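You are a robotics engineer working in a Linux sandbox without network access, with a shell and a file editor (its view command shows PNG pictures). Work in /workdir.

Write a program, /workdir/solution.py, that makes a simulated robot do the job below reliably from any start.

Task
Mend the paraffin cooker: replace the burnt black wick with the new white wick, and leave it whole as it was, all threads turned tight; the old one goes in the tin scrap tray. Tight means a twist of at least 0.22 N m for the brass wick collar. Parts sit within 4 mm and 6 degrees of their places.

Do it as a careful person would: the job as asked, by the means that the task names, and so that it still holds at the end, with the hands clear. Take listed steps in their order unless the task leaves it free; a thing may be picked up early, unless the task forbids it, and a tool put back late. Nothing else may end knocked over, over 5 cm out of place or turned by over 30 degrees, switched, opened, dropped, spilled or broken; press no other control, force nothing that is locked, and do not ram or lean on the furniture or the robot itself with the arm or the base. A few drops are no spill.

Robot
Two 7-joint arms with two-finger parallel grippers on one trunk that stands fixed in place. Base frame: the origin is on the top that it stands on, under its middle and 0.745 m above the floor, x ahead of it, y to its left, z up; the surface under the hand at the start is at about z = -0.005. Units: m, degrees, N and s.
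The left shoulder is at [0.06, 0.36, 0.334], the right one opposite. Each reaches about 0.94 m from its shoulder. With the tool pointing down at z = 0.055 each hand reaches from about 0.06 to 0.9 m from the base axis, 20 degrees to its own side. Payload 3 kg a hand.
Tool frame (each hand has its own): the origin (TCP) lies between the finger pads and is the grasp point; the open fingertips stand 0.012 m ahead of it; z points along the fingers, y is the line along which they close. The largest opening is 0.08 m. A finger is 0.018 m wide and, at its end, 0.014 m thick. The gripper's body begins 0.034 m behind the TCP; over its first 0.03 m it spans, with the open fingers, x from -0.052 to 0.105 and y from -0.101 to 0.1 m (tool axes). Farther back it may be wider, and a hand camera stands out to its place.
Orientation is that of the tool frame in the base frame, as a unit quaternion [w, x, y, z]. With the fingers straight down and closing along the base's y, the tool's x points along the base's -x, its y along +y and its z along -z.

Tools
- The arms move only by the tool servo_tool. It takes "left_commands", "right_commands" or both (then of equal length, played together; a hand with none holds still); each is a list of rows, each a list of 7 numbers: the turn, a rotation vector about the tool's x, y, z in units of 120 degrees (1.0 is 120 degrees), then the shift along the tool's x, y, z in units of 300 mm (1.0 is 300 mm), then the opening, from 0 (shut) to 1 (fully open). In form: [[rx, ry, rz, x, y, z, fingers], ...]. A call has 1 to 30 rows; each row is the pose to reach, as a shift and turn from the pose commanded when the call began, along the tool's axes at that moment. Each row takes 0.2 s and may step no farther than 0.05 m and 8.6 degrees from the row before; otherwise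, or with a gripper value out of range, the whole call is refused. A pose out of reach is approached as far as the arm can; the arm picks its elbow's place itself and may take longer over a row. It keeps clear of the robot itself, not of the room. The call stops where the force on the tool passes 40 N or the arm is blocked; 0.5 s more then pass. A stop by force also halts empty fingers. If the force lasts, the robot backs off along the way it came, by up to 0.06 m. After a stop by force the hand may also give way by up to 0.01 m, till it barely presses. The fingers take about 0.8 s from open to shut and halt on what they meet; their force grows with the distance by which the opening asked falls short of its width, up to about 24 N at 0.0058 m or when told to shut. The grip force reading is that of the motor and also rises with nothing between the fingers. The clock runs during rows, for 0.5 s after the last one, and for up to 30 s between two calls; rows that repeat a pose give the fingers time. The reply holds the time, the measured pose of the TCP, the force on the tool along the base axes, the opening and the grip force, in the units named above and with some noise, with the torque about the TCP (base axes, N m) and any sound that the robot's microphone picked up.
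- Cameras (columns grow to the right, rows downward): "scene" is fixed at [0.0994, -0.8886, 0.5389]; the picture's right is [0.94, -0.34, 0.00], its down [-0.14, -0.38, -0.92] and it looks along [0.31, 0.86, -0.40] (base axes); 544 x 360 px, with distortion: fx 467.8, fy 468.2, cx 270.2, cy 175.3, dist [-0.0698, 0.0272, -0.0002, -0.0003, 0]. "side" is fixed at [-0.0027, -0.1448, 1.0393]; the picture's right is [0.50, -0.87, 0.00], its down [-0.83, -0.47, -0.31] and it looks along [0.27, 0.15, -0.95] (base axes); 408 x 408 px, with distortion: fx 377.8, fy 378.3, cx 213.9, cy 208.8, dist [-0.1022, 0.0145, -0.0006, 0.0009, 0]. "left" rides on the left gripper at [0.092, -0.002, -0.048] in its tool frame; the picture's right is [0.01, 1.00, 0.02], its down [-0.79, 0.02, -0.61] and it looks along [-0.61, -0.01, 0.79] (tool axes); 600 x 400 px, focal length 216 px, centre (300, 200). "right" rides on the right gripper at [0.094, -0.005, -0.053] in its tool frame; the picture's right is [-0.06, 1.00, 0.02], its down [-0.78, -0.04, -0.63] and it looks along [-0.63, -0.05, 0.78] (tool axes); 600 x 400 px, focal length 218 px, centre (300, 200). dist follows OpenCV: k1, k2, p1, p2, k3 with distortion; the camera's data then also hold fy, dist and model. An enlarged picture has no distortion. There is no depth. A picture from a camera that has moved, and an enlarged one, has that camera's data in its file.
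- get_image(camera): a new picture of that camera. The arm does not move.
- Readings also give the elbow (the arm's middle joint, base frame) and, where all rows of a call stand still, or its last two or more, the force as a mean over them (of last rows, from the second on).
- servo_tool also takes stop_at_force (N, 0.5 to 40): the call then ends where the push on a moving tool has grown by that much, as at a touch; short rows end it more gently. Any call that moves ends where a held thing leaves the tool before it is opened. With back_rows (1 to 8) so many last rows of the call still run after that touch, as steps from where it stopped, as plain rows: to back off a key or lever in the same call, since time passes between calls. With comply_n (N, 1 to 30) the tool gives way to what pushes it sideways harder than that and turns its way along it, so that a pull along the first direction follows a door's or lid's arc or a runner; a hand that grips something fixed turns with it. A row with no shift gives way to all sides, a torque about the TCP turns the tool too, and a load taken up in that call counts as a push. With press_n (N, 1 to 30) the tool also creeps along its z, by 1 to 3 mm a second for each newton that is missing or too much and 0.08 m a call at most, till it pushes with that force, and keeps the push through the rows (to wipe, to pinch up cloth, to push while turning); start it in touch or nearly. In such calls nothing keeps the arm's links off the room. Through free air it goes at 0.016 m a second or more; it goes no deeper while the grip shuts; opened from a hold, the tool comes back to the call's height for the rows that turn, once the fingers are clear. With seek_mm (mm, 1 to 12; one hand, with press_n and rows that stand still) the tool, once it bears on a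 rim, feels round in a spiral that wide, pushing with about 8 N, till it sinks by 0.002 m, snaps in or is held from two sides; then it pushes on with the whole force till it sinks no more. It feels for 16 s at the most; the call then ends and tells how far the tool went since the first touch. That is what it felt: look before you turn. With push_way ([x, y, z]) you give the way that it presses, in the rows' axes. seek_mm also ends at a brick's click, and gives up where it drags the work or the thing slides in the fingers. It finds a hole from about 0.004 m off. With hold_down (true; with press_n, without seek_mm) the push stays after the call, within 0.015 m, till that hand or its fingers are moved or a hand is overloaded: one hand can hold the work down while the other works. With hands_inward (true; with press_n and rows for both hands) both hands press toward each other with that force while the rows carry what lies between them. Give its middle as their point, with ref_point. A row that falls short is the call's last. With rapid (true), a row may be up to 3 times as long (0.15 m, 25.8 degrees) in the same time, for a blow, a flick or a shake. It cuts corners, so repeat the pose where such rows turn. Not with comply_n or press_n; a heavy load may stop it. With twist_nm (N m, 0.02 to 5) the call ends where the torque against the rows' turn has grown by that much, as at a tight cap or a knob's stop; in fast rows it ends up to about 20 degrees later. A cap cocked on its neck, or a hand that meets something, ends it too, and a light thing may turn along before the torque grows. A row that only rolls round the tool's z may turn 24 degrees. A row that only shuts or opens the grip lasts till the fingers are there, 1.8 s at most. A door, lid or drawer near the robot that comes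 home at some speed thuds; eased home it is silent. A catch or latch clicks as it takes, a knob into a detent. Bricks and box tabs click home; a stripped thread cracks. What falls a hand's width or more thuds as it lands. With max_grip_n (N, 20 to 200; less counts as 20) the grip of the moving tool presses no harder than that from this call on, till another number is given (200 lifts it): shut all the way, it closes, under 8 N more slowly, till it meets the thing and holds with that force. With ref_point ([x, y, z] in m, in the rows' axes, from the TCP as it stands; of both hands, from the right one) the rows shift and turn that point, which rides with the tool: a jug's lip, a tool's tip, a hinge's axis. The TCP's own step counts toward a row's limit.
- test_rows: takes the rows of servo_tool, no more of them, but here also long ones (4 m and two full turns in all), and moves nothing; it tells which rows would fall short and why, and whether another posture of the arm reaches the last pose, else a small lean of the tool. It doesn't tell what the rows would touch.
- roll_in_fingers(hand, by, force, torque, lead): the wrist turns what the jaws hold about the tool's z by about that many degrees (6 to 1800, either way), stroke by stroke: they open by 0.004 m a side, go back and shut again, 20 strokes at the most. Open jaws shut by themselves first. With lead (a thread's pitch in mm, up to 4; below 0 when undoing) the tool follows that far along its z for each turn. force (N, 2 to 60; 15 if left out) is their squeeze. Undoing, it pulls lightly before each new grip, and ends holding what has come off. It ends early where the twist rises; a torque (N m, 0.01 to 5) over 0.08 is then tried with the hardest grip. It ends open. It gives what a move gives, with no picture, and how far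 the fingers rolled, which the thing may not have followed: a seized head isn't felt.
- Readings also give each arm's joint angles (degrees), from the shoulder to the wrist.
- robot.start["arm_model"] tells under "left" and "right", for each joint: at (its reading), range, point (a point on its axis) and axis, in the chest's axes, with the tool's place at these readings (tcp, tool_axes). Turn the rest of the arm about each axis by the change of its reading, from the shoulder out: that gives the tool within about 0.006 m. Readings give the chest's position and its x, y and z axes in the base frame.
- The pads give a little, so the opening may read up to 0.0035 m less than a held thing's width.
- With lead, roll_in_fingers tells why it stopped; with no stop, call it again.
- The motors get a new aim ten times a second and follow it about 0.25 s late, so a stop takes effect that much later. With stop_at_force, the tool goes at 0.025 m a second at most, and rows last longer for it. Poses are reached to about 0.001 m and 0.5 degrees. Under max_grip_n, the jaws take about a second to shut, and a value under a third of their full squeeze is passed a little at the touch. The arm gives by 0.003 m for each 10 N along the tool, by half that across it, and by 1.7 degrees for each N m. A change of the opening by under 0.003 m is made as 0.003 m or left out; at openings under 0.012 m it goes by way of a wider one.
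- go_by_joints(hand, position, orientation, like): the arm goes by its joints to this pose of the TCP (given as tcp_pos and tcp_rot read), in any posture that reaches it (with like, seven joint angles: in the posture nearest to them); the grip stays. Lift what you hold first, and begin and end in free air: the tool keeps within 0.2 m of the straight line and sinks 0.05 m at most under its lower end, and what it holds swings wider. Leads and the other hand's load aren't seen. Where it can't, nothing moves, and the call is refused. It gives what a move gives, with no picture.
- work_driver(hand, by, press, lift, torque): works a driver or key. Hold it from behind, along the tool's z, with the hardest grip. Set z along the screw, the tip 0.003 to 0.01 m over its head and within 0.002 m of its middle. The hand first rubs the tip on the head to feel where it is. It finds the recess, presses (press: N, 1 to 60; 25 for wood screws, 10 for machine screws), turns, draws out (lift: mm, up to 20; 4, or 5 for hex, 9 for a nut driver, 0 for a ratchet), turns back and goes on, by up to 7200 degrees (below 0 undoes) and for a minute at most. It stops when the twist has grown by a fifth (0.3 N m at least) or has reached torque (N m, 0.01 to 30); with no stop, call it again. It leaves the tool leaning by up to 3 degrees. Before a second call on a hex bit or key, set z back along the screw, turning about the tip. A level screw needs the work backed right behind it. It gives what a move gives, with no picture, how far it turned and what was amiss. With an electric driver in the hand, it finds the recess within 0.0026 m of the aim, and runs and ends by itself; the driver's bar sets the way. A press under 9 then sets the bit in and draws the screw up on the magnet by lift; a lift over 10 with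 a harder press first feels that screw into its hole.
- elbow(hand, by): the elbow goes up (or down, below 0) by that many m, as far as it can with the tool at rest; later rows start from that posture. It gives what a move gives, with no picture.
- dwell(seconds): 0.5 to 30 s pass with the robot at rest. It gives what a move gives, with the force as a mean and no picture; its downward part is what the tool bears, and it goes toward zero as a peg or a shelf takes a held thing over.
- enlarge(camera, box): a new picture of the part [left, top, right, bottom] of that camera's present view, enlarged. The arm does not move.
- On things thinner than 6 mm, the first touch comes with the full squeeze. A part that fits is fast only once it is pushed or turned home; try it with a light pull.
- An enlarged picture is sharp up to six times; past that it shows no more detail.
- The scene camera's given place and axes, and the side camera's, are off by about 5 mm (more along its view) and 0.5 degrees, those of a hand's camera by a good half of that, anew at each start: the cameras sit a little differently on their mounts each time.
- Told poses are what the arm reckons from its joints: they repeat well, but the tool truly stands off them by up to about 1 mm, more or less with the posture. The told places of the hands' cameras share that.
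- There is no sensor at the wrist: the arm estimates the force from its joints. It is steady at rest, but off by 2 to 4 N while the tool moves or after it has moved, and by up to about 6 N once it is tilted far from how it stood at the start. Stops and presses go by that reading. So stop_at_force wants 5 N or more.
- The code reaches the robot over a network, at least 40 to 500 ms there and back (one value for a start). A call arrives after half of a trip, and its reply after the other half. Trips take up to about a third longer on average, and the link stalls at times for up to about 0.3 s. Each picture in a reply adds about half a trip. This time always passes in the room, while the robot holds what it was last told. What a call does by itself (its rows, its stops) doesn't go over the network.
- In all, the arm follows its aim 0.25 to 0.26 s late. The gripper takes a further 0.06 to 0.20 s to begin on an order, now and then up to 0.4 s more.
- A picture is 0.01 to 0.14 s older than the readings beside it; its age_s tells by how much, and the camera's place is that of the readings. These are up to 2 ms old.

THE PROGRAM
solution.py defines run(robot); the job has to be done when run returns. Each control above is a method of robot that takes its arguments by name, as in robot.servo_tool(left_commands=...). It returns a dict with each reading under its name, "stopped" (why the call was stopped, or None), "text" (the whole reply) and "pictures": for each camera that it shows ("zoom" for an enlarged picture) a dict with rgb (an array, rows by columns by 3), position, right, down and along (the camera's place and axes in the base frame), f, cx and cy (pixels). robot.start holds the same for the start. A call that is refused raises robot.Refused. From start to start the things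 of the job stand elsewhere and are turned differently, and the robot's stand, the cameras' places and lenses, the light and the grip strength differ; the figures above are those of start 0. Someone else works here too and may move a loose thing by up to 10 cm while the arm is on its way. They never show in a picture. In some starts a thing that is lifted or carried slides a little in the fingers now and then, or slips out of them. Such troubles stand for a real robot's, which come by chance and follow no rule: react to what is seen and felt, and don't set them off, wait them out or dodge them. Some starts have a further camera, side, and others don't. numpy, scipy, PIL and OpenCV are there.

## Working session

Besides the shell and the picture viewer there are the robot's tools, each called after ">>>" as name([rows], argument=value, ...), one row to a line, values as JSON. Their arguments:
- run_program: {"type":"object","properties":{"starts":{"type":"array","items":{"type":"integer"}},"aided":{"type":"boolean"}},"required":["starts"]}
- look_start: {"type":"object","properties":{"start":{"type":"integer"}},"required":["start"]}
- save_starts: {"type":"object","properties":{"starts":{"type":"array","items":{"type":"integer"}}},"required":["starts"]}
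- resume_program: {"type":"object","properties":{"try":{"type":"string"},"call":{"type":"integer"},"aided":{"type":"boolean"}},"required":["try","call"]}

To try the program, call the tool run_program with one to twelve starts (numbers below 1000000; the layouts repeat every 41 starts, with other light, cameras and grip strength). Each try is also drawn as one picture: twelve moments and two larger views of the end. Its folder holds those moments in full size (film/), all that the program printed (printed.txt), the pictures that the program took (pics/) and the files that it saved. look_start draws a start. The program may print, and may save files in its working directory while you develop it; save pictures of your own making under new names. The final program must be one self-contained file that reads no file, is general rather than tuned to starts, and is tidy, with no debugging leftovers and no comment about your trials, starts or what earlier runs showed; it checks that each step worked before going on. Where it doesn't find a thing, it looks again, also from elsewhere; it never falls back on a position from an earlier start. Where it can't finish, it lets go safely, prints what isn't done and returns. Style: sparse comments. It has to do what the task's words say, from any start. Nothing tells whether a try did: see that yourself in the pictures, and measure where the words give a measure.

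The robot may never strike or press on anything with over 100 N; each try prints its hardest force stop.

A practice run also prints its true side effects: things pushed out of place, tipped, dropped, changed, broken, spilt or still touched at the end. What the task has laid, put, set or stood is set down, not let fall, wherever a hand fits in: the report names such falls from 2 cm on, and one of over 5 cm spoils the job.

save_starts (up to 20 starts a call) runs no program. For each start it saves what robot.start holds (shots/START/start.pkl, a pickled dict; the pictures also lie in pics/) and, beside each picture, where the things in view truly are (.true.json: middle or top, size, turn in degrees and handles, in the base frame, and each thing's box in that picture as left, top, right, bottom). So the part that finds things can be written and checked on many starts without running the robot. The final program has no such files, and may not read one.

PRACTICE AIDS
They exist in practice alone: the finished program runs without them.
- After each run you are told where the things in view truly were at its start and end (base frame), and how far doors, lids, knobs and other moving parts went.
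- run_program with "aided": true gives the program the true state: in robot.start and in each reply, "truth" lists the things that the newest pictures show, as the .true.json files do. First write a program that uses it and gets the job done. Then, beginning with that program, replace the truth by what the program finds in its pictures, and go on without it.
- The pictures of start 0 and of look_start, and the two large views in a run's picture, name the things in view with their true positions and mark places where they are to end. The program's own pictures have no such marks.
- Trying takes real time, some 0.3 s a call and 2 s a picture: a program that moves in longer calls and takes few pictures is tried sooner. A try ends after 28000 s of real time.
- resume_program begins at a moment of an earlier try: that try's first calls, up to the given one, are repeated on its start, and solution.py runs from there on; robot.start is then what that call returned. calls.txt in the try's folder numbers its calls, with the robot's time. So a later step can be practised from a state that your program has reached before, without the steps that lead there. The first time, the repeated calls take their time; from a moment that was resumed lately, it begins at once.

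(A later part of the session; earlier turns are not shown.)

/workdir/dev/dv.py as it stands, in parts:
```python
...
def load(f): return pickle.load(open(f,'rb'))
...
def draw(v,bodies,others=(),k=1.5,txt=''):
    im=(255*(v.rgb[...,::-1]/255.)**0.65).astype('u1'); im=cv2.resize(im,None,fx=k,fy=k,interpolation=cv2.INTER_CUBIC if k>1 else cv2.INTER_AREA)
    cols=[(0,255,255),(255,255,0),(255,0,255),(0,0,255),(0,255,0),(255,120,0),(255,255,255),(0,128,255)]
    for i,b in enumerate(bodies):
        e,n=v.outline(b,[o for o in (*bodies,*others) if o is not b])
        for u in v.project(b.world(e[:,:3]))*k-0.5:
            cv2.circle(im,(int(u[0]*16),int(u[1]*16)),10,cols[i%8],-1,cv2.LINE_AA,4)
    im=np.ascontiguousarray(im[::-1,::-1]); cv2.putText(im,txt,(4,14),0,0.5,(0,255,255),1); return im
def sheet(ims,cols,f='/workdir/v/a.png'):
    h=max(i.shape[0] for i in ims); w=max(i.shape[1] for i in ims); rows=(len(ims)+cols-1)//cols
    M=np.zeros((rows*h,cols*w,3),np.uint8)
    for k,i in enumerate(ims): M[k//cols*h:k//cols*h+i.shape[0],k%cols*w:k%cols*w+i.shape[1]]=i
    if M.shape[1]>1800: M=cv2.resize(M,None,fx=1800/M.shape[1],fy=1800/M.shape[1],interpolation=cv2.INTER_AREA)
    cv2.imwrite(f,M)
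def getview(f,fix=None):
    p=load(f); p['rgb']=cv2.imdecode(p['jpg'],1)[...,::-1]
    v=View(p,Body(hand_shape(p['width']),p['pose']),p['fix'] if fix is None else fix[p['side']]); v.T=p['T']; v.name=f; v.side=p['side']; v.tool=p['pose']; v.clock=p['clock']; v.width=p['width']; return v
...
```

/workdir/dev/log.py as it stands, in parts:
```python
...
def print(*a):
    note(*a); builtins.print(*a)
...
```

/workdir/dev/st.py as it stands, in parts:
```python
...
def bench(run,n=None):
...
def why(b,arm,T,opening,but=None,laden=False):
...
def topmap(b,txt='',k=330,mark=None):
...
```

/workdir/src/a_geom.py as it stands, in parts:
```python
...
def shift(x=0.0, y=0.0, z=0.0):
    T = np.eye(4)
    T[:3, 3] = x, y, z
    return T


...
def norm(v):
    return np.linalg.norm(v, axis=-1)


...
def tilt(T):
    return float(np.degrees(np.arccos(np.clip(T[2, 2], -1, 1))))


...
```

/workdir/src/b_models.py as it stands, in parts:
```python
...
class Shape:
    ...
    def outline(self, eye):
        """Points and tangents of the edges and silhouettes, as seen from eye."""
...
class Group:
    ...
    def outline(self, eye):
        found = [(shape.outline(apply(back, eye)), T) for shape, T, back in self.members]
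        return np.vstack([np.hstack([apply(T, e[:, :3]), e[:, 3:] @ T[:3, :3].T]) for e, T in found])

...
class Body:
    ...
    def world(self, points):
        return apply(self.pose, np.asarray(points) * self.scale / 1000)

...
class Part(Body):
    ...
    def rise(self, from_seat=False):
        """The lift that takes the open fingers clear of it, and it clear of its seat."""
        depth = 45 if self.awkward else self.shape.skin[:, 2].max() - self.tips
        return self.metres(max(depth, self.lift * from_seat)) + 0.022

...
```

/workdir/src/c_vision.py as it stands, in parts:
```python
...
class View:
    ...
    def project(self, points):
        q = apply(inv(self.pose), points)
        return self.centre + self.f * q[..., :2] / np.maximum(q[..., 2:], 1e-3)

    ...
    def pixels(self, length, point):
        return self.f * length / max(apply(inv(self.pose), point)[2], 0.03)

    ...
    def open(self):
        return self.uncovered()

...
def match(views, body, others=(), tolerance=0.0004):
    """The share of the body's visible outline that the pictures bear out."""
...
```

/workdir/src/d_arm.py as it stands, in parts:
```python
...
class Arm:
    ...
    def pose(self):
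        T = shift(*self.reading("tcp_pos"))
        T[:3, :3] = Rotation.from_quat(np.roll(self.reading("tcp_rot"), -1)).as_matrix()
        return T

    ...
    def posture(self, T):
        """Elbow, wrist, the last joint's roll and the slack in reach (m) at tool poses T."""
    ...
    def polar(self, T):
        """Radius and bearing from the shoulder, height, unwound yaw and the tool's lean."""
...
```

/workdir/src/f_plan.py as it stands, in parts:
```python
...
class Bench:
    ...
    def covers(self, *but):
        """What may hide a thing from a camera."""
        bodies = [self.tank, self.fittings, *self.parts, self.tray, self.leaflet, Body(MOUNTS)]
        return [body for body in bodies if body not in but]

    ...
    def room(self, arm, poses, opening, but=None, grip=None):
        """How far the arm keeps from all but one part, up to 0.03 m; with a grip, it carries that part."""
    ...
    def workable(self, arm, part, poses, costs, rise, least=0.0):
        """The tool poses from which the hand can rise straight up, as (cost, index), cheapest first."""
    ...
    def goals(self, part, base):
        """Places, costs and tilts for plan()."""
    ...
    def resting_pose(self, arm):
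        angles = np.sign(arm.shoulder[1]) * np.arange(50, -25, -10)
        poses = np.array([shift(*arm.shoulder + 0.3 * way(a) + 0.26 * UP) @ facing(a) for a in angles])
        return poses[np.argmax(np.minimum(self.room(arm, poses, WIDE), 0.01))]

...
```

```bash
cd /workdir && cat dev/st.py dev/tp.py dev/ed.py dev/dv.py; grep -n 'confirm tray' runs/027_start19/log.txt | head; grep -n '^cooker' runs/027_start19/log.txt; grep -n -B6 '== burnt wick None left 14 \[0.295' runs/027_start19/log.txt | cut -c1-150
```

```text
# rebuild the bench from a logged state
from dv import *
def note(*a): print(*a)
def name_of(b): return None if b is None else getattr(b,'name',None) or ('tray' if b.shape is TRAY else 'tank')
class Fake(Arm):
    def __init__(s,side,rd):
        s.side=side; s.readings=rd; m=rd['arm_model'][side]; s.shoulder=np.add(rd['chest position'],m['point'][0])
        s.mid_roll=np.mean(m['range'][6])*np.sign(np.dot(m['axis'][6],m['tool_axes'][2])); s.opening=WIDE; s.sense=np.sign(m['axis'][0][2]); s.aim=s.pose
def bench(run,n=None):
    d=load(sorted(glob.glob('/workdir/runs/%s/s*.pkl'%run))[-1] if n is None else '/workdir/runs/%s/s%03d.pkl'%(run,n))
    b=Mender([Fake(h,d['readings']) for h in ('left','right')])
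    for x in (b.tank,b.fittings): x.pose=d['tank']; x.scale=d['scale']
    for p,(T,seated,yaw) in zip(b.parts,d['parts']): p.pose,p.seated,p.yaw,p.scale=T,seated,yaw,d['scale']
    b.tray.pose,b.tray.scale=d['tray'],d['trayscale']; b.leaflet=Body(LEAFLET,*d['leaflet']); b.edges=d['edges']
    b.load=next((p for p in b.parts if p.name==d['load']),None); b.grip=d['grip']; b.arm=[a for a in b.arms if a.side==d['arm']][0]
    for k,(a,f) in enumerate(zip(b.arms,d['fix'])):
        a.fix=f; a.idle=a.bodies(a.pose); a.mount=getview('/workdir/runs/%s/v%03d.pkl'%(run,k+1)).mount
    for p,f in zip(b.parts,d.get('flags',())): p.away,p.awkward=f
    b.shunned=[(b.arms[h=='right'],T) for h,T in d.get('shunned',())]; b.__dict__.update(d.get('more',{}))
    return b
def why(b,arm,T,opening,but=None,laden=False):
    cloud=hand_points(opening)
    if laden: cloud=np.vstack([cloud,b.load.at(inv(b.grip)).skin])
    poses=T[None]; points=place(poses,cloud); elbow,wrist,roll,sl=arm.posture(poses)
    links,girth=arm.links(poses)
    r=[(b.inside(points,OVERHANG).min(),'wall'),((b.inside(links,OVERHANG)-girth).min(),'wallL'),(sl[0],'slack'),(points[...,2].min()-b.level,'table')]
    names={id(v):k for k,v in globals().items() if isinstance(v,Shape)}
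    for body,berth in b.obstacles(but)+[(x,0.02) for o in b.arms if o is not arm for x in o.idle]:
        nm=names.get(id(body.shape),'arm'); g=body.gap(points)[0]; r.append((g.min()-berth,nm+str((cloud[g.argmin()]*1000).round().astype(int))))
        g=(body.gap(links,0.15)-girth)[0]; r.append((g.min()-berth,nm+'L%d'%g.argmin()))
    return ' '.join('%s %.0f'%(n,v*1000) for v,n in sorted(r)[:3])
def topmap(b,txt='',k=330,mark=None):
    im=np.full((int(0.95*k),int(1.8*k),3),255,'u1'); P=lambda p:np.stack([(0.9-p[...,1])*k,(0.85-p[...,0])*k],-1).astype(np.int32)
    g=grid(np.arange(-0.1,0.85,0.003),np.arange(-0.89,0.9,0.003),[0]); u=P(g[b.inside(g)>0]); im[u[:,1].clip(0,im.shape[0]-1),u[:,0]]=225
    for x in (Body(MOUNTS),b.leaflet):
        for z,c in ((0.2,190),(0.1,170),(0.005,130)):
            u=P(g[x.gap(g+(b.level+z)*UP)<0]); im[u[:,1].clip(0,im.shape[0]-1),u[:,0]]=c
    for x in [b.tank,b.tray]+b.parts:
        h=cv2.convexHull(P(x.skin)); cv2.polylines(im,[h],True,(0,0,255) if x is mark else (0,90,0),1+(x is mark))
        if x in b.parts and not x.seated: cv2.putText(im,x.name[:2],tuple(P(x.middle)+[-7,4]),0,0.35,(160,0,0),1)
    cv2.putText(im,txt,(4,14),0,0.5,(0,0,0),1); cv2.rectangle(im,(0,0),im.shape[1::-1],(0,0,0),1); return im
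# planner harness: teleporting simulation with disturbances
from st import *
RUNS='021_start0 021_start1 021_start2 024_start3 021_start4 021_start5 022_start6 022_start7 021_start8 022_start9 025_start10 025_start11 024_start12 025_start14 022_start15 025_start16 025_start21 025_start22 025_start23 025_start36'.split()
def fresh(run):
    fs=sorted(glob.glob('/workdir/runs/%s/s*.pkl'%run))
    for f in fs:
        b=bench(run,int(f[-7:-4]))
        if b.wick.pose[2,3]>-0.5 and b.tray.pose[2,3]>-0.5 and tilt(b.wick.pose)<0.1 and b.wick.nearest(b.covers(b.wick))>-0.002: break
    b.wick.pose=b.wick.rested(b.level).pose
    for a in b.arms: a.idle=a.bodies(shift(*a.shoulder+[0.2,0.22*np.sign(a.shoulder[1]),0.26])@facing(0))
    for a in b.arms: a.idle=a.bodies(b.resting_pose(a))
    b.shunned=[]; b.load=b.grip=None
    for p in b.parts[:7]: p.seated,p.away,p.awkward,p.pose=True,False,False,b.seat(p)
    b.book(); return b
def step(b,part,base):
    m,t,arm,grip,goal=b.choose(part,base); b.arm=arm
    m.seated,m.away=t is b.tank,t is (b.tray if m is b.burnt else None); m.pose=b.seat(m) if m.seated else goal
    if t is None: m.pose=m.rested(b.level).pose; m.places.append(m.middle)
    return '%s%s%s%d'%('' if m is part else m.name[:3]+':',arm.side[0].upper() if m.awkward else arm.side[0],'>' if t else '_',round(tilt(goal))),m is part and t is base and (base is not None or tilt(m.pose)<1)
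def bring(b,part,base,most=6):
    s=[]
    try:
        for _ in range(most):
            x,done=step(b,part,base); s.append(x)
            if done: return ''.join(s),True
    except Trouble: s.append('!')
    return ''.join(s)+'FAIL',False
def save(b): return [(p.pose,p.seated,p.away,p.awkward,list(p.places)) for p in b.parts],b.arm
def restore(b,s):
    for p,x in zip(b.parts,s[0]): p.pose,p.seated,p.away,p.awkward=x[:4]; p.places=list(x[4])
    b.arm=s[1]
def disturb(b,p,rng,tl=0,far=0.1):
    for _ in range(200):
        T=shift(*p.middle[:2],b.level)@shift(*rng.uniform(0.04,far)*way(rng.uniform(0,360)))@p.laid((rot('z',rng.uniform(0,360))@rot('x',tl)@rot('z',45 if p is b.stand else 35))[None])[0]
        q=p.at(T)
        if q.nearest([x.solid if x in b.parts else x for x in b.covers(p)])>0.008 and b.inside(q.skin).min()>0.005: p.pose=T; return
if __name__=='__main__':
    rng=np.random.default_rng(1)
    for run in RUNS[int(sys.argv[1])::int(sys.argv[2])]:
        b=fresh(run); t0=time.time(); out=[]
        for p in b.parts[:6]: out.append(bring(b,p,None)[0])
        gaps=[round(100*min(x.gap(p.middle[None],0.4)[0] for x,_ in b.obstacles(p))) for p in b.parts[:6]]
        out.append(bring(b,b.burnt,b.tray)[0]); out=[''.join(o[0] if len(o)==3 else o for o in out),str(gaps),'%.0fs'%(time.time()-t0)]
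        for p in [b.wick]+b.parts[5::-1]:
            s=save(b); r=[]
            for k in range(5 if p in (b.wick,b.collar) else 3 if p is b.parts[4] else 2):
                disturb(b,p,rng,90*(p is b.parts[4])); s2=save(b); r.append(bring(b,p,b.tank,4)[0])
                if 'FAIL' in r[-1]: restore(b,s2); pickle.dump((run,s2[0],b.parts.index(p),r[-1]),open('/tmp/fail_%s_%s%d.pkl'%(run[9:],p.name[:3],k),'wb'))
                restore(b,s)
            r.append(bring(b,p,b.tank)[0]); r=[x for x in r if x not in ('l>0','r>0','L>0','R>0')]
            p.seated,p.away,p.pose=True,False,b.seat(p)
            if r: out.append(p.name[:3]+' '+','.join(r))
        print(run[9:],' '.join(out),'%.0fs'%(time.time()-t0),flush=True)
def sub(p,a,b,n=1):
    p='/workdir/'+p; s=open(p).read(); assert s.count(a)>=1,(p,a); open(p,'w').write(s.replace(a,b) if n==0 else s.replace(a,b,n))
def between(p,a,b,new):
    p='/workdir/'+p; s=open(p).read(); i=s.index(a); j=s.index(b,i) if b else len(s); open(p,'w').write(s[:i]+new+s[j:])
A,B,C,D,E,F,G=['src/'+n+'.py' for n in ('a_geom','b_models','c_vision','d_arm','e_find','f_plan','g_job')]
import sys,pickle,glob,time
for f in sorted(glob.glob('/workdir/src/*.py')): exec(compile(open(f).read(),f,'exec'))
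np.set_printoptions(precision=4,suppress=True,linewidth=180)
def load(f): return pickle.load(open(f,'rb'))
def oldview(f,fix,h='right'):
    p=load(f); r=p['reading']; q=r[h+'_tcp_rot']
    T=shift(*r[h+'_tcp_pos']); T[:3,:3]=Rotation.from_quat([*q[1:],q[0]]).as_matrix()
    v=View(p,Body(hand_shape(r[h+'_width']),T),fix); v.T=p['T']; v.name=f; return v
def draw(v,bodies,others=(),k=1.5,txt=''):
    im=(255*(v.rgb[...,::-1]/255.)**0.65).astype('u1'); im=cv2.resize(im,None,fx=k,fy=k,interpolation=cv2.INTER_CUBIC if k>1 else cv2.INTER_AREA)
    cols=[(0,255,255),(255,255,0),(255,0,255),(0,0,255),(0,255,0),(255,120,0),(255,255,255),(0,128,255)]
    for i,b in enumerate(bodies):
        e,n=v.outline(b,[o for o in (*bodies,*others) if o is not b])
        for u in v.project(b.world(e[:,:3]))*k-0.5:
            cv2.circle(im,(int(u[0]*16),int(u[1]*16)),10,cols[i%8],-1,cv2.LINE_AA,4)
    im=np.ascontiguousarray(im[::-1,::-1]); cv2.putText(im,txt,(4,14),0,0.5,(0,255,255),1); return im
def sheet(ims,cols,f='/workdir/v/a.png'):
    h=max(i.shape[0] for i in ims); w=max(i.shape[1] for i in ims); rows=(len(ims)+cols-1)//cols
    M=np.zeros((rows*h,cols*w,3),np.uint8)
    for k,i in enumerate(ims): M[k//cols*h:k//cols*h+i.shape[0],k%cols*w:k%cols*w+i.shape[1]]=i
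    if M.shape[1]>1800: M=cv2.resize(M,None,fx=1800/M.shape[1],fy=1800/M.shape[1],interpolation=cv2.INTER_AREA)
    cv2.imwrite(f,M)
def getview(f,fix=None):
    p=load(f); p['rgb']=cv2.imdecode(p['jpg'],1)[...,::-1]
    v=View(p,Body(hand_shape(p['width']),p['pose']),p['fix'] if fix is None else fix[p['side']]); v.T=p['T']; v.name=f; v.side=p['side']; v.tool=p['pose']; v.clock=p['clock']; v.width=p['width']; return v
def views_of(d,fix=None): return [getview(f,fix) for f in sorted(glob.glob('/workdir/runs/'+d+'/v*.pkl'))]
22:  confirm tray [13, 14, 15] m 0.98 [184. 264.   3.] tilt 0 scale 0.99 err [-1.2  1.7] z -0.1 yaw 0.4 tilt 0
17:cooker 0.66 -0.48 -0.89 [np.float64(0.7625961638179594), np.float64(0.6784616246556743), np.float64(0.5214371534533114)]
320-  held v69 m 0.81 slip [0.  0.2 0.3] [-0.  -0.1  0. ] err [0.4 1.2] z 0.5 tilt 0
321-down collar [0.402 0.242 0.334] 0.1 
322-     810.5 l n 1 [545.   99.8   5.9] yaw -105.5 lean -0.2 0.3 F [-0.3  1.2  1.3] tz -0.06 w 64.4 0 el 0.03 sl 0.04 
323-     812.3 l n 6 [545.3 100.1  53.8] yaw -105.4 lean -0.2 0.3 F [ 0.7  1.1 -0.2] tz -0.05 w 64.4 0 el 0.03 sl 0.05 
324-     813.3 l n 1 [545.4 100.1  55. ] yaw -105.4 lean -0.2 0.3 F [ 0.1  0.6 -0.2] tz -0.02 w 79.9 0 el 0.03 sl 0.05 
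325-  see v70 collar m 0.83 moved [ 0.2 -0.3] 0.0 err [0.2 0.7] z 0.2 tilt 0
326:== burnt wick None left 14 [0.295 0.025]  0 -> 0 345
```

```bash
cd /workdir/dev && export OMP_NUM_THREADS=1 && cat > u1.py <<'E'
from st import *
b=bench('027_start19',70); b2=bench('027_start13'); b3=bench('027_start20',33)
sheet([topmap(b,'19',mark=b.tray),topmap(b2,'13',mark=b2.casing),topmap(b3,'20',mark=b3.casing)],2)
p=b.burnt; p.awkward=False
grips,dis=p.grips()
places,costs,tilts=b.goals(p,b.tray)
for arm in b.arms:
    print(arm.side,arm.shoulder,len(list(b.workable(arm,p,p.pose@grips,dis,p.rise(True)))))
    G=b.tray.pose@shift(z=0.0035)
    P=G@grips
    sl=arm.posture(P)[3]; rm=b.room(arm,P,p.opening,p)
    k=np.argsort(-np.minimum(sl,rm))[:4]
    for i in k: print(np.round(arm.polar(P[i]),2),why(b,arm,P[i],p.opening,p))
E
python3 u1.py
```

```text
left [0.06   0.36   0.3338] 43
[  0.16 -37.88  -0.31  15.43   0.    42.  ] MOUNTS[ 0 40 12] 5 TRAY[-33 -47 -34] 8 slack 10
[  0.16 -37.88  -0.31   0.43   0.    42.  ] TRAY[-52 -25 -36] 5 MOUNTS[ 9 40 12] 12 table 15
[  0.16 -37.88  -0.31 -29.57   0.    42.  ] TRAY[-52   8 -36] 1 MOUNTS[  0 -26  12] 14 table 15
[  0.16 -37.88  -0.31 -29.57   0.    49.  ] TRAY[-52   8 -36] -0 MOUNTS[  0 -26  12] 13 table 14
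right [ 0.06   -0.36    0.3338] 42
[  0.64  78.77  -0.31 285.43   0.    28.  ] armL3 -6 MOUNTS[  0 -26  12] 0 TRAY[-9 40  2] 3
[  0.64  78.77  -0.31 -44.57   0.    49.  ] slack -7 TRAY[-52  -8 -36] -2 armL5 -2
[  0.64  78.77  -0.31 -29.57   0.    42.  ] armL6 -11 TRAY[-52   8 -36] 1 MOUNTS[  0 -26  12] 14
[  0.64  78.77  -0.31 -14.57   0.    42.  ] armL6 -11 TRAY[-52 -25 -36] -1 MOUNTS[113  16 -37] 15
```

View /workdir/v/a.png

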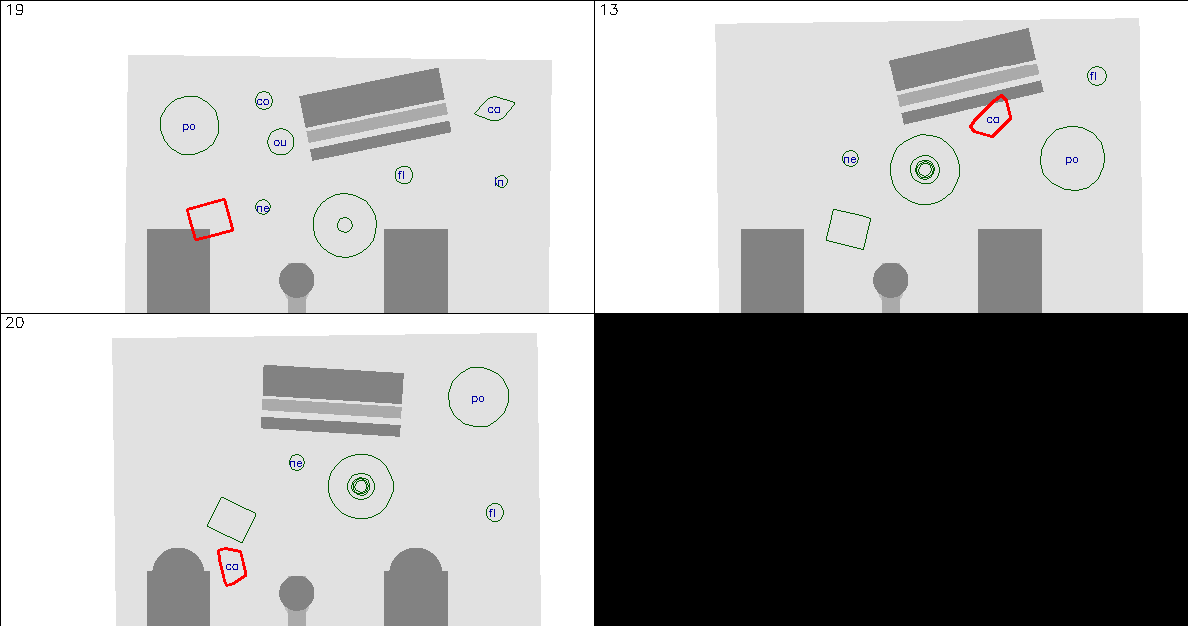

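```bash
cd /workdir/dev && export OMP_NUM_THREADS=1 && cat > u2.py <<'E'
from st import *
import json
out=[]
for s in range(40):
    T={}
    for f in glob.glob('/workdir/shots/%d/pics/*.true.json'%s):
        j=json.load(open(f)); j=j['things'] if isinstance(j,dict) else j
        for x in j: T[x['name']]=x
    g=lambda n: np.array((T[n].get('centre') or T[n]['top'])[:2]) if n in T else np.array([9,9])
    t=g('tin scrap tray'); w=g('new white wick')
    d=lambda p: min(norm(p-[0.06,y]) for y in (-.36,.36))
    out.append((round(d(t),2),s,t.round(2).tolist(),round(d(w),2)))
print([(float(a),b,c,float(d)) for a,b,c,d in sorted(out)[:14]]); print(sorted((float(o[3]),o[1]) for o in out)[:8])
b=bench('027_start19',70)
p=b.burnt; p.awkward=False
grips,dis=p.grips()
places,costs,tilts=b.goals(p,b.tray)
for b.caution in (1,0.2):
  for arm in b.arms:
    ok=[k for c,k in b.workable(arm,p,p.pose@grips,dis,p.rise(True))]
    print(b.caution,arm.side,'pick pitches',sorted({round(180-tilt(grips[k])) for k in ok}))
    P=(places[::24,None]@grips).reshape(-1,4,4)
    for least in (0,0.004):
        r=list(b.workable(arm,p,P,np.zeros(len(P)),p.rise(),least))
        print('  ',least,len(r),sorted({tuple(np.round(arm.polar(P[k])[[3,5]]).astype(int).tolist()) for c,k in r})[:14])
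print([np.round(a.polar(a.pose),2) for a in b.arms], [np.round(a.polar(b.resting_pose(a)),2) for a in b.arms])
E
python3 u2.py
```

```text
[(0.15, 36, [0.16, 0.25], 0.25), (0.16, 19, [0.18, 0.26], 0.31), (0.2, 29, [0.16, 0.19], 0.36), (0.2, 35, [0.1, 0.16], 0.37), (0.22, 5, [0.16, 0.16], 0.37), (0.22, 9, [0.27, 0.31], 0.36), (0.22, 25, [0.16, 0.16], 0.28), (0.23, 3, [0.22, 0.2], 0.38), (0.23, 16, [0.24, 0.22], 0.21), (0.23, 21, [0.16, 0.57], 0.21), (0.25, 0, [0.17, 0.14], 0.4), (0.25, 13, [0.16, 0.13], 0.39), (0.25, 28, [0.25, 0.2], 0.4), (0.25, 39, [0.28, 0.24], 0.28)]
[(0.21, 16), (0.21, 21), (0.22, 12), (0.23, 32), (0.25, 36), (0.27, 24), (0.28, 25), (0.28, 39)]
1 left pick pitches [0, 7, 14, 21, 28, 35, 42, 49]
   0 13 [(-90, 49), (-75, 42), (-75, 49), (-60, 42), (-60, 49), (-45, 42), (-45, 49), (-30, 42), (-30, 49), (-15, 42)]
   0.004 0 []
1 right pick pitches [21, 28, 35, 42, 49]
   0 0 []
   0.004 0 []
0.2 left pick pitches [0, 7, 14, 21, 28, 35, 42, 49]
   0 31 [(-90, 49), (-75, 42), (-75, 49), (-60, 42), (-60, 49), (-45, 42), (-45, 49), (-30, 42), (-30, 49), (-15, 42), (-15, 49), (0, 49)]
   0.004 2 [(-75, 49), (-45, 42)]
0.2 right pick pitches [21, 28, 35, 42, 49]
   0 1 [(90, -14)]
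   0.004 0 []
[array([   0.55,  -28.17,   -0.28, -105.37,   -0.21,    0.27]), array([  0.3 , -49.82,   0.26, -49.8 ,   0.31,  -0.14])] [array([ 0.3 , 20.  ,  0.26, 20.  ,  0.  ,  0.  ]), array([  0.3 , -50.  ,   0.26, -50.  ,  -0.  ,   0.  ])]
```

View /workdir/shots/19/pics/000_scene.png

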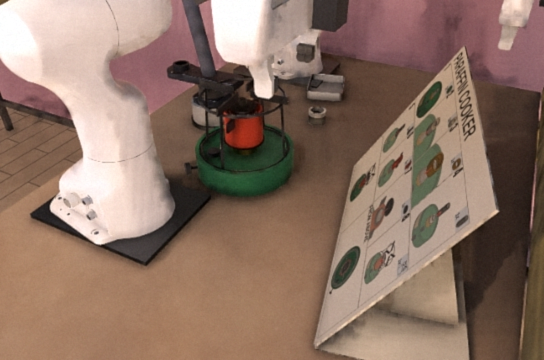

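```bash
cd /workdir && grep -E '^search|confirm inner' runs/027_start19/log.txt runs/027_start18/log.txt runs/027_start24/log.txt | grep inner | cut -c10-190; for r in 10 11 14 16 21 22 23 36; do echo -n "$r $(( $(stat -c %Y runs/025_start$r/log.txt) - $(stat -c %Y runs/025_start$r/v001.pkl) )) cpu $(grep '^==' runs/025_start$r/log.txt | tail -1 | awk '{print $NF}'); "; done; cd dev; cat ts.py; cat > u3.py <<'E'
from dv import *
ims=[cv2.resize(cv2.imread('/workdir/runs/%s/o%03d.jpg'%(r,n)),(450,300)) for r,ns in (('027_start19',(37,38,39)),('027_start18',(44,45,46))) for n in ns]
sheet(ims,3)
E
python3 u3.py
```

```text
start19/log.txt:search inner sleeve v36-38 [(0.25, [294, -634, 23], 180), (0.23, [322, -633, 22], 180), (0.22, [319, -614, 22], 0)] 87
start19/log.txt:search inner sleeve v36-38 [(0.33, [320, -618, 9], 90), (0.3, [314, -638, 9], 90), (0.27, [277, -583, 9], 90)] 98
start19/log.txt:search inner sleeve v36-38 [(0.33, [320, -618, 9], 90), (0.3, [314, -638, 9], 90), (0.27, [277, -583, 9], 90)] 98
start19/log.txt:search inner sleeve v36-38 [(0.33, [320, -618, 9], 90), (0.3, [313, -628, 9], 90), (0.3, [314, -638, 9], 90)] 125
start19/log.txt:  confirm inner sleeve [39, 40, 41] m 0.09 [ 319. -626.    9.] tilt 90 scale 0.97 err [11.4  9.4] z 6.9 tilt 91
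start19/log.txt:search inner sleeve v42-44 [(0.32, [296, -646, 22], 0), (0.32, [503, -605, 22], 0), (0.19, [317, -643, 22], 180)] 136
start19/log.txt:search inner sleeve v42-44 [(0.32, [296, -646, 22], 0), (0.32, [503, -605, 22], 0), (0.32, [318, -631, 9], 90)] 150
start19/log.txt:search inner sleeve v42-44 [(0.32, [296, -646, 22], 0), (0.32, [503, -605, 22], 0), (0.32, [318, -631, 9], 90)] 157
start19/log.txt:search inner sleeve v42-44 [(0.32, [296, -646, 22], 0), (0.32, [503, -605, 22], 0), (0.32, [318, -631, 9], 90)] 185
start19/log.txt:  confirm inner sleeve [45, 46, 47] m 0.1 [ 300. -635.   22.] tilt 180 scale 0.97 err [-8.4 -0.4] z 7.0 tilt 91
start19/log.txt:search inner sleeve v48-50 [(0.31, [336, -625, 22], 0), (0.29, [534, -555, 22], 180), (0.26, [327, -608, 22], 0)] 196
start19/log.txt:search inner sleeve v48-50 [(0.61, [310, -635, 9], 90), (0.39, [319, -623, 9], 90), (0.31, [336, -625, 22], 0)] 207
start19/log.txt:  confirm inner sleeve [51, 52, 53] m 0.61 [ 309. -635.    8.] tilt 90 scale 0.97 err [ 1.1 -0.2] z 6.0 tilt 91
start18/log.txt:search inner sleeve v43-45 [(0.3, [554, -408, 30], 0), (0.24, [578, -390, 31], 0), (0.09, [693, -605, 31], 0)] 113
start18/log.txt:search inner sleeve v43-45 [(0.3, [568, -391, 17], 90), (0.3, [554, -408, 30], 0), (0.3, [554, -408, 30], 0)] 124
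start18/log.txt:search inner sleeve v43-45 [(0.3, [568, -391, 17], 90), (0.3, [554, -408, 30], 0), (0.3, [554, -408, 30], 0)] 124
start18/log.txt:search inner sleeve v43-45 [(0.31, [571, -376, 17], 90), (0.3, [568, -391, 17], 90), (0.3, [554, -408, 30], 0)] 152
start18/log.txt:  confirm inner sleeve [46, 47, 48] m 0.15 [ 579. -383.   17.] tilt 90 scale 1.01 err [14.3  9.9] z 7.7 tilt 91
start18/log.txt:search inner sleeve v49-51 [(0.33, [552, -405, 30], 0), (0.24, [581, -390, 31], 0), (0.13, [700, -621, 31], 180)] 164
start18/log.txt:search inner sleeve v49-51 [(0.38, [574, -378, 17], 90), (0.34, [560, -385, 17], 90), (0.33, [552, -405, 30], 0)] 176
start18/log.txt:search inner sleeve v49-51 [(0.38, [574, -378, 17], 90), (0.34, [560, -385, 17], 90), (0.33, [552, -405, 30], 0)] 180
start18/log.txt:search inner sleeve v49-51 [(0.39, [550, -408, 31], 180), (0.38, [574, -378, 17], 90), (0.38, [574, -378, 17], 90)] 206
start18/log.txt:  confirm inner sleeve [52, 53, 54] m 0.14 [ 554. -401.   31.] tilt 0 scale 1.01 err [-10.8  -8.4] z 7.2 tilt 91
start18/log.txt:  confirm inner sleeve [55, 56, 57] m 0.09 [ 575. -381.   16.] tilt 90 scale 1.01 err [10.  12.3] z 7.0 tilt 91
start18/log.txt:search inner sleeve v58-60 [(0.17, [582, -388, 31], 0), (0.09, [612, -349, 30], 180), (0.02, [546, -365, 31], 180)] 221
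start18/log.txt:search inner sleeve v58-60 [(0.2, [582, -376, 17], 90), (0.17, [582, -388, 31], 0), (0.16, [578, -376, 16], 90)] 229
start18/log.txt:search inner sleeve v58-60 [(0.2, [582, -376, 17], 90), (0.17, [582, -388, 31], 0), (0.16, [578, -376, 16], 90)] 230
start18/log.txt:search inner sleeve v58-60 [(0.2, [582, -376, 17], 90), (0.17, [582, -388, 31], 0), (0.16, [578, -376, 16], 90)] 256
start18/log.txt:search inner sleeve v61-63 [(0.18, [572, -376, 30], 0), (0.17, [550, -396, 31], 0), (0.15, [579, -369, 30], 0)] 264
start18/log.txt:search inner sleeve v61-63 [(0.26, [564, -371, 17], 90), (0.26, [562, -381, 17], 90), (0.18, [572, -376, 30], 0)] 273
start18/log.txt:search inner sleeve v61-63 [(0.26, [564, -371, 17], 90), (0.26, [562, -381, 17], 90), (0.18, [572, -376, 30], 0)] 287
start18/log.txt:search inner sleeve v61-63 [(0.31, [572, -384, 17], 90), (0.26, [564, -371, 17], 90), (0.26, [562, -381, 17], 90)] 310
start18/log.txt:  confirm inner sleeve [64, 65, 66] m 0.1 [ 575. -380.   17.] tilt 90 scale 1.01 err [ 9.5 13.2] z 7.2 tilt 91
start18/log.txt:search inner sleeve v67-69 [(0.27, [156, -271, 35], 18), (0.15, [543, -395, 31], 0), (0, [465, -131, 30], 180)] 319
start18/log.txt:search inner sleeve v67-69 [(0.4, [564, -392, 16], 90), (0.27, [156, -271, 35], 18), (0.15, [543, -395, 31], 0)] 328
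start18/log.txt:  confirm inner sleeve [70, 71, 72] m 0.59 [ 565. -392.   15.] tilt 90 scale 1.01 err [0.2 0.8] z 5.5 tilt 91
start18/log.txt:search inner sleeve v74-76 [(0.17, [509, -396, 30], 0), (0.14, [500, -364, 31], 180), (0.09, [515, -188, 31], 0)] 342
start18/log.txt:search inner sleeve v74-76 [(0.42, [499, -378, 16], 90), (0.19, [501, -367, 17], 90), (0.17, [509, -396, 30], 0)] 352
start18/log.txt:  confirm inner sleeve [77, 78, 79] m 0.63 [ 499. -378.   15.] tilt 90 scale 1.01 err [0.2 0.9] z 5.6 tilt 91
start18/log.txt:search inner sleeve v87-89 [(0.67, [541, -466, 30], 0), (0.09, [687, -610, 30], 0), (0, [554, -246, 30], 180)] 375
start18/log.txt:  confirm inner sleeve [90, 91, 92] m 0.85 [ 541. -466.   30.] tilt 0 scale 1.01 err [-0.1 -0.1] z 0.1 tilt 0
start24/log.txt:search inner sleeve v43-45 [(0.28, [429, -642, 30], 165), (0.26, [392, -505, 21], 0), (0.19, [398, -537, 21], 0)] 102
start24/log.txt:search inner sleeve v43-45 [(0.29, [415, -626, 7], 90), (0.28, [407, -521, 8], 90), (0.28, [429, -642, 30], 165)] 112
start24/log.txt:search inner sleeve v43-45 [(0.29, [415, -626, 7], 90), (0.28, [407, -521, 8], 90), (0.28, [429, -642, 30], 165)] 117
start24/log.txt:search inner sleeve v43-45 [(0.32, [402, -536, 8], 90), (0.29, [415, -626, 7], 90), (0.28, [407, -521, 8], 90)] 147
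start24/log.txt:  confirm inner sleeve [46, 47, 48] m 0.61 [ 399. -527.    8.] tilt 90 scale 1.0 err [-0.2  0.7] z 1.7 tilt 90
start24/log.txt:search inner sleeve v52-54 [(0.3, [418, -627, 23], 13), (0.18, [386, -513, 21], 0), (0.12, [374, -482, 21], 0)] 160
start24/log.txt:search inner sleeve v52-54 [(0.38, [423, -666, 12], 76), (0.3, [418, -627, 23], 13), (0.28, [394, -495, 8], 90)] 171
start24/log.txt:search inner sleeve v52-54 [(0.38, [423, -666, 12], 76), (0.3, [418, -627, 23], 13), (0.28, [394, -495, 8], 90)] 171
start24/log.txt:search inner sleeve v52-54 [(0.38, [423, -666, 12], 76), (0.3, [418, -627, 23], 13), (0.28, [394, -495, 8], 90)] 198
start24/log.txt:  confirm inner sleeve [55, 56, 57] m 0.19 [ 427. -664.   18.] tilt 81 scale 1.0 err [  43.8 -166.1] z 13.3 tilt 91
start24/log.txt:search inner sleeve v58-60 [(0.35, [370, -498, 21], 180), (0.24, [342, -329, 31], 8), (0.22, [385, -514, 21], 0)] 210
start24/log.txt:search inner sleeve v58-60 [(0.35, [370, -498, 21], 180), (0.35, [370, -498, 21], 180), (0.3, [389, -491, 7], 90)] 222
start24/log.txt:search inner sleeve v58-60 [(0.35, [370, -498, 21], 180), (0.35, [370, -498, 21], 180), (0.3, [389, -491, 7], 90)] 229
start24/log.txt:search inner sleeve v58-60 [(0.35, [370, -498, 21], 180), (0.35, [370, -498, 21], 180), (0.31, [391, -493, 7], 90)] 257
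start24/log.txt:  confirm inner sleeve [61, 62, 63] m 0.1 [ 381. -493.   21.] tilt 0 scale 1.0 err [-1.7  5.4] z 5.9 tilt 91
start24/log.txt:search inner sleeve v64-66 [(0.38, [439, -601, 22], 22), (0.26, [383, -480, 22], 180), (0.2, [390, -480, 21], 0)] 270
start24/log.txt:search inner sleeve v64-66 [(0.38, [383, -498, 8], 90), (0.38, [439, -601, 22], 22), (0.26, [383, -480, 22], 180)] 279
start24/log.txt:  confirm inner sleeve [67, 68, 69] m 0.56 [ 383. -498.    7.] tilt 90 scale 1.0 err [0.3 0.1] z 5.8 tilt 91
start24/log.txt:search inner sleeve v73-75 [(0.22, [402, -644, 26], 14), (0.18, [408, -448, 22], 180), (0.1, [430, -471, 21], 0)] 293
start24/log.txt:search inner sleeve v73-75 [(0.42, [420, -460, 8], 90), (0.22, [402, -644, 26], 14), (0.18, [408, -448, 22], 180)] 303
start24/log.txt:  confirm inner sleeve [76, 77, 78] m 0.55 [ 420. -460.    7.] tilt 90 scale 1.0 err [0.1 0.5] z 5.9 tilt 91
10 1222 cpu 116; 11 620 cpu 79; 14 1257 cpu 115; 16 2523 cpu 248; 21 1222 cpu 114; 22 1408 cpu 167; 23 1379 cpu 120; 36 1595 cpu 162; # replay the searches of logged runs
from st import *
import re
TRUE = {'pot stand': 'black pot stand', 'flame spreader': 'flame spreader', 'casing': 'orange burner casing', 'outer sleeve': 'flanged outer sleeve',
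        'inner sleeve': 'narrow inner sleeve', 'collar': 'brass wick collar', 'burnt wick': 'burnt black wick', 'new wick': 'new white wick','tank': 'green paraffin cooker tank', 'tray': 'tin scrap tray'}
LAST={}
def searched(body,views,guesses): LAST['g']=guesses
import dv; dv.searched=searched; dv.note=note; dv.name_of=name_of
def cases(run):
    clocks={int(f[-7:-4]):load(f)['clock'] for f in sorted(glob.glob('/workdir/runs/%s/v*.pkl'%run))}
    t=0; out=[]
    for l in open('/workdir/runs/%s/log.txt'%run):
        m=re.match(r' +([\d.]+) [lr] n',l)
        if m: t=float(m[1])
        m=re.match(r'search ([a-z ]+?) (\[|v\d)',l)
        if m and t>200:
            ns=[n for n in clocks if clocks[n]<t+12][-3:]
            if (m[1],ns) not in out and sum(c[0]==m[1] for c in out)<3: out.append((m[1],ns))
    return out
def body_of(b,name): return b.tray if name=='tray' else b.tank if name=='tank' else [p for p in b.parts if p.name==name][0]
def bench_before(run,n): return bench(run,max(k for k in (int(f[-7:-4]) for f in glob.glob('/workdir/runs/%s/s*.pkl'%run)) if k<=n))
if __name__=='__main__':
  for run in sys.argv[1:]:
    for name,ns in cases(run):
        b=bench_before(run,ns[0]); body=body_of(b,name); vs=[getview('/workdir/runs/%s/v%03d.pkl'%(run,n)) for n in ns]
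        t=vs[-1].T.get(TRUE[name]); c=np.array(t.get('centre') or t['top']); t0=time.time()
        ys=[]
        for g in b.search(vs,body,np.r_[c[:2]+0.04,b.level],0.28):
            ys.append((round(match(vs,g,b.covers(body),0.002),2),int(norm(g.middle-c)*1000),round(tilt(g.pose))))
            if ys[-1][1]<8: break
        print(run,name,ns[0],'true',(c*1000).astype(int),t.get('tilt'),'old'*(t['n']<ns[0]),ys,'%.0fs'%(time.time()-t0),flush=True)[ WARN:0@0.234] global loadsave.cpp:275 findDecoder imread_('/workdir/runs/027_start19/o037.jpg'): can't open/read file: check file path/integrity
Traceback (most recent call last):
  File "/workdir/dev/u3.py", line 2, in <module>
    ims=[cv2.resize(cv2.imread('/workdir/runs/%s/o%03d.jpg'%(r,n)),(450,300)) for r,ns in (('027_start19',(37,38,39)),('027_start18',(44,45,46))) for n in ns]
         ~~~~~~~~~~^^^^^^^^^^^^^^^^^^^^^^^^^^^^^^^^^^^^^^^^^^^^^^^^^^^^^^^^^^
cv2.error: OpenCV(4.12.0) /io/opencv/modules/imgproc/src/resize.cpp:4208: error: (-215:Assertion failed) !ssize.empty() in function 'resize'
```

View /workdir/v/a.png

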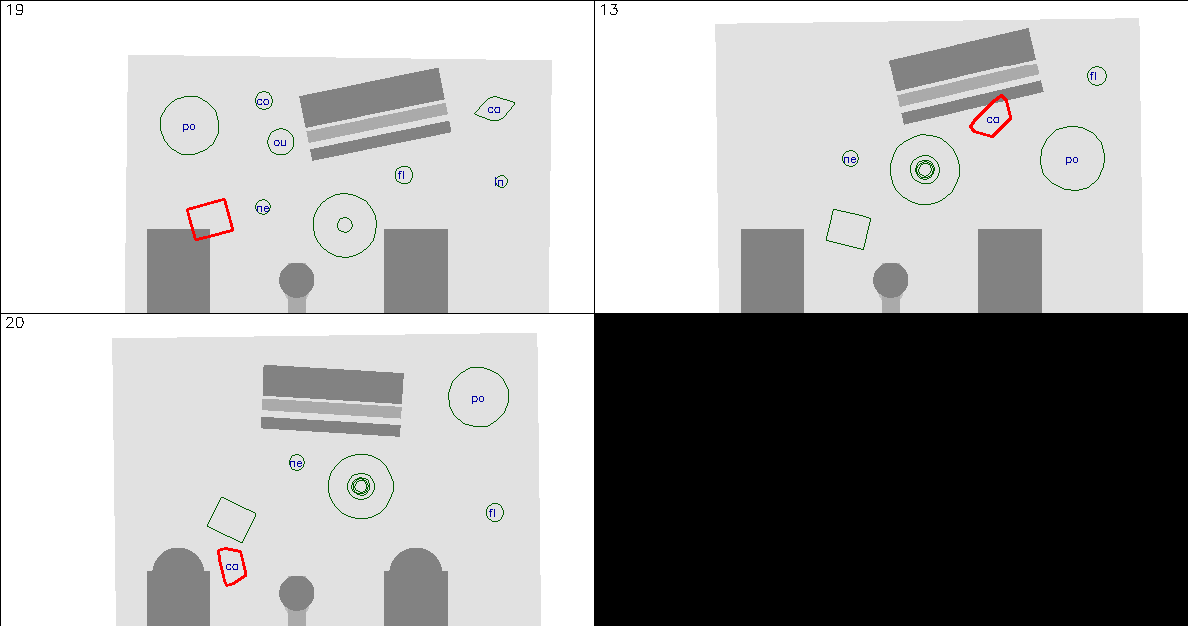

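```bash
cd /workdir/dev && export OMP_NUM_THREADS=1 && cat > u3.py <<'E'
from st import *
ims=[]
for r,ns,ok in (('027_start19',(36,37,38,39),53),('027_start18',(43,44,45,46),72)):
    b=bench(r,ok); p=b.parts[4]
    for n in ns:
        v=getview('/workdir/runs/%s/v%03d.pkl'%(r,n)); m=match([v],p,b.covers(p)); print(r,n,round(m,2),round(match([v],p,b.covers(p),0.002),2),round(v.pixels(0.001,p.middle),2))
        u=v.project(p.middle); w=v.pixels(0.06,p.middle)
        k=200/w
        im=draw(v,[],k=1)[::-1,::-1]
        im=cv2.warpAffine(np.ascontiguousarray(im),np.array([[k,0,200-k*u[0]],[0,k,200-k*u[1]]]),(400,400),flags=cv2.INTER_CUBIC)
        for q in (v.project(p.world(v.outline(p,b.covers(p))[0][:,:3]))-0.5-u)*k+200: cv2.circle(im,(int(q[0]),int(q[1])),1,(0,255,255),-1)
        ims.append(im)
sheet(ims,4)
E
python3 u3.py
```

```text
027_start19 36 0.28 0.25 0.85
027_start19 37 0.28 0.23 0.83
027_start19 38 0.37 0.29 0.83
027_start19 39 0.44 0.32 4.56
027_start18 43 0.47 0.43 0.9
027_start18 44 0.46 0.47 0.94
027_start18 45 0.32 0.25 0.93
027_start18 46 0.45 0.41 4.46
```

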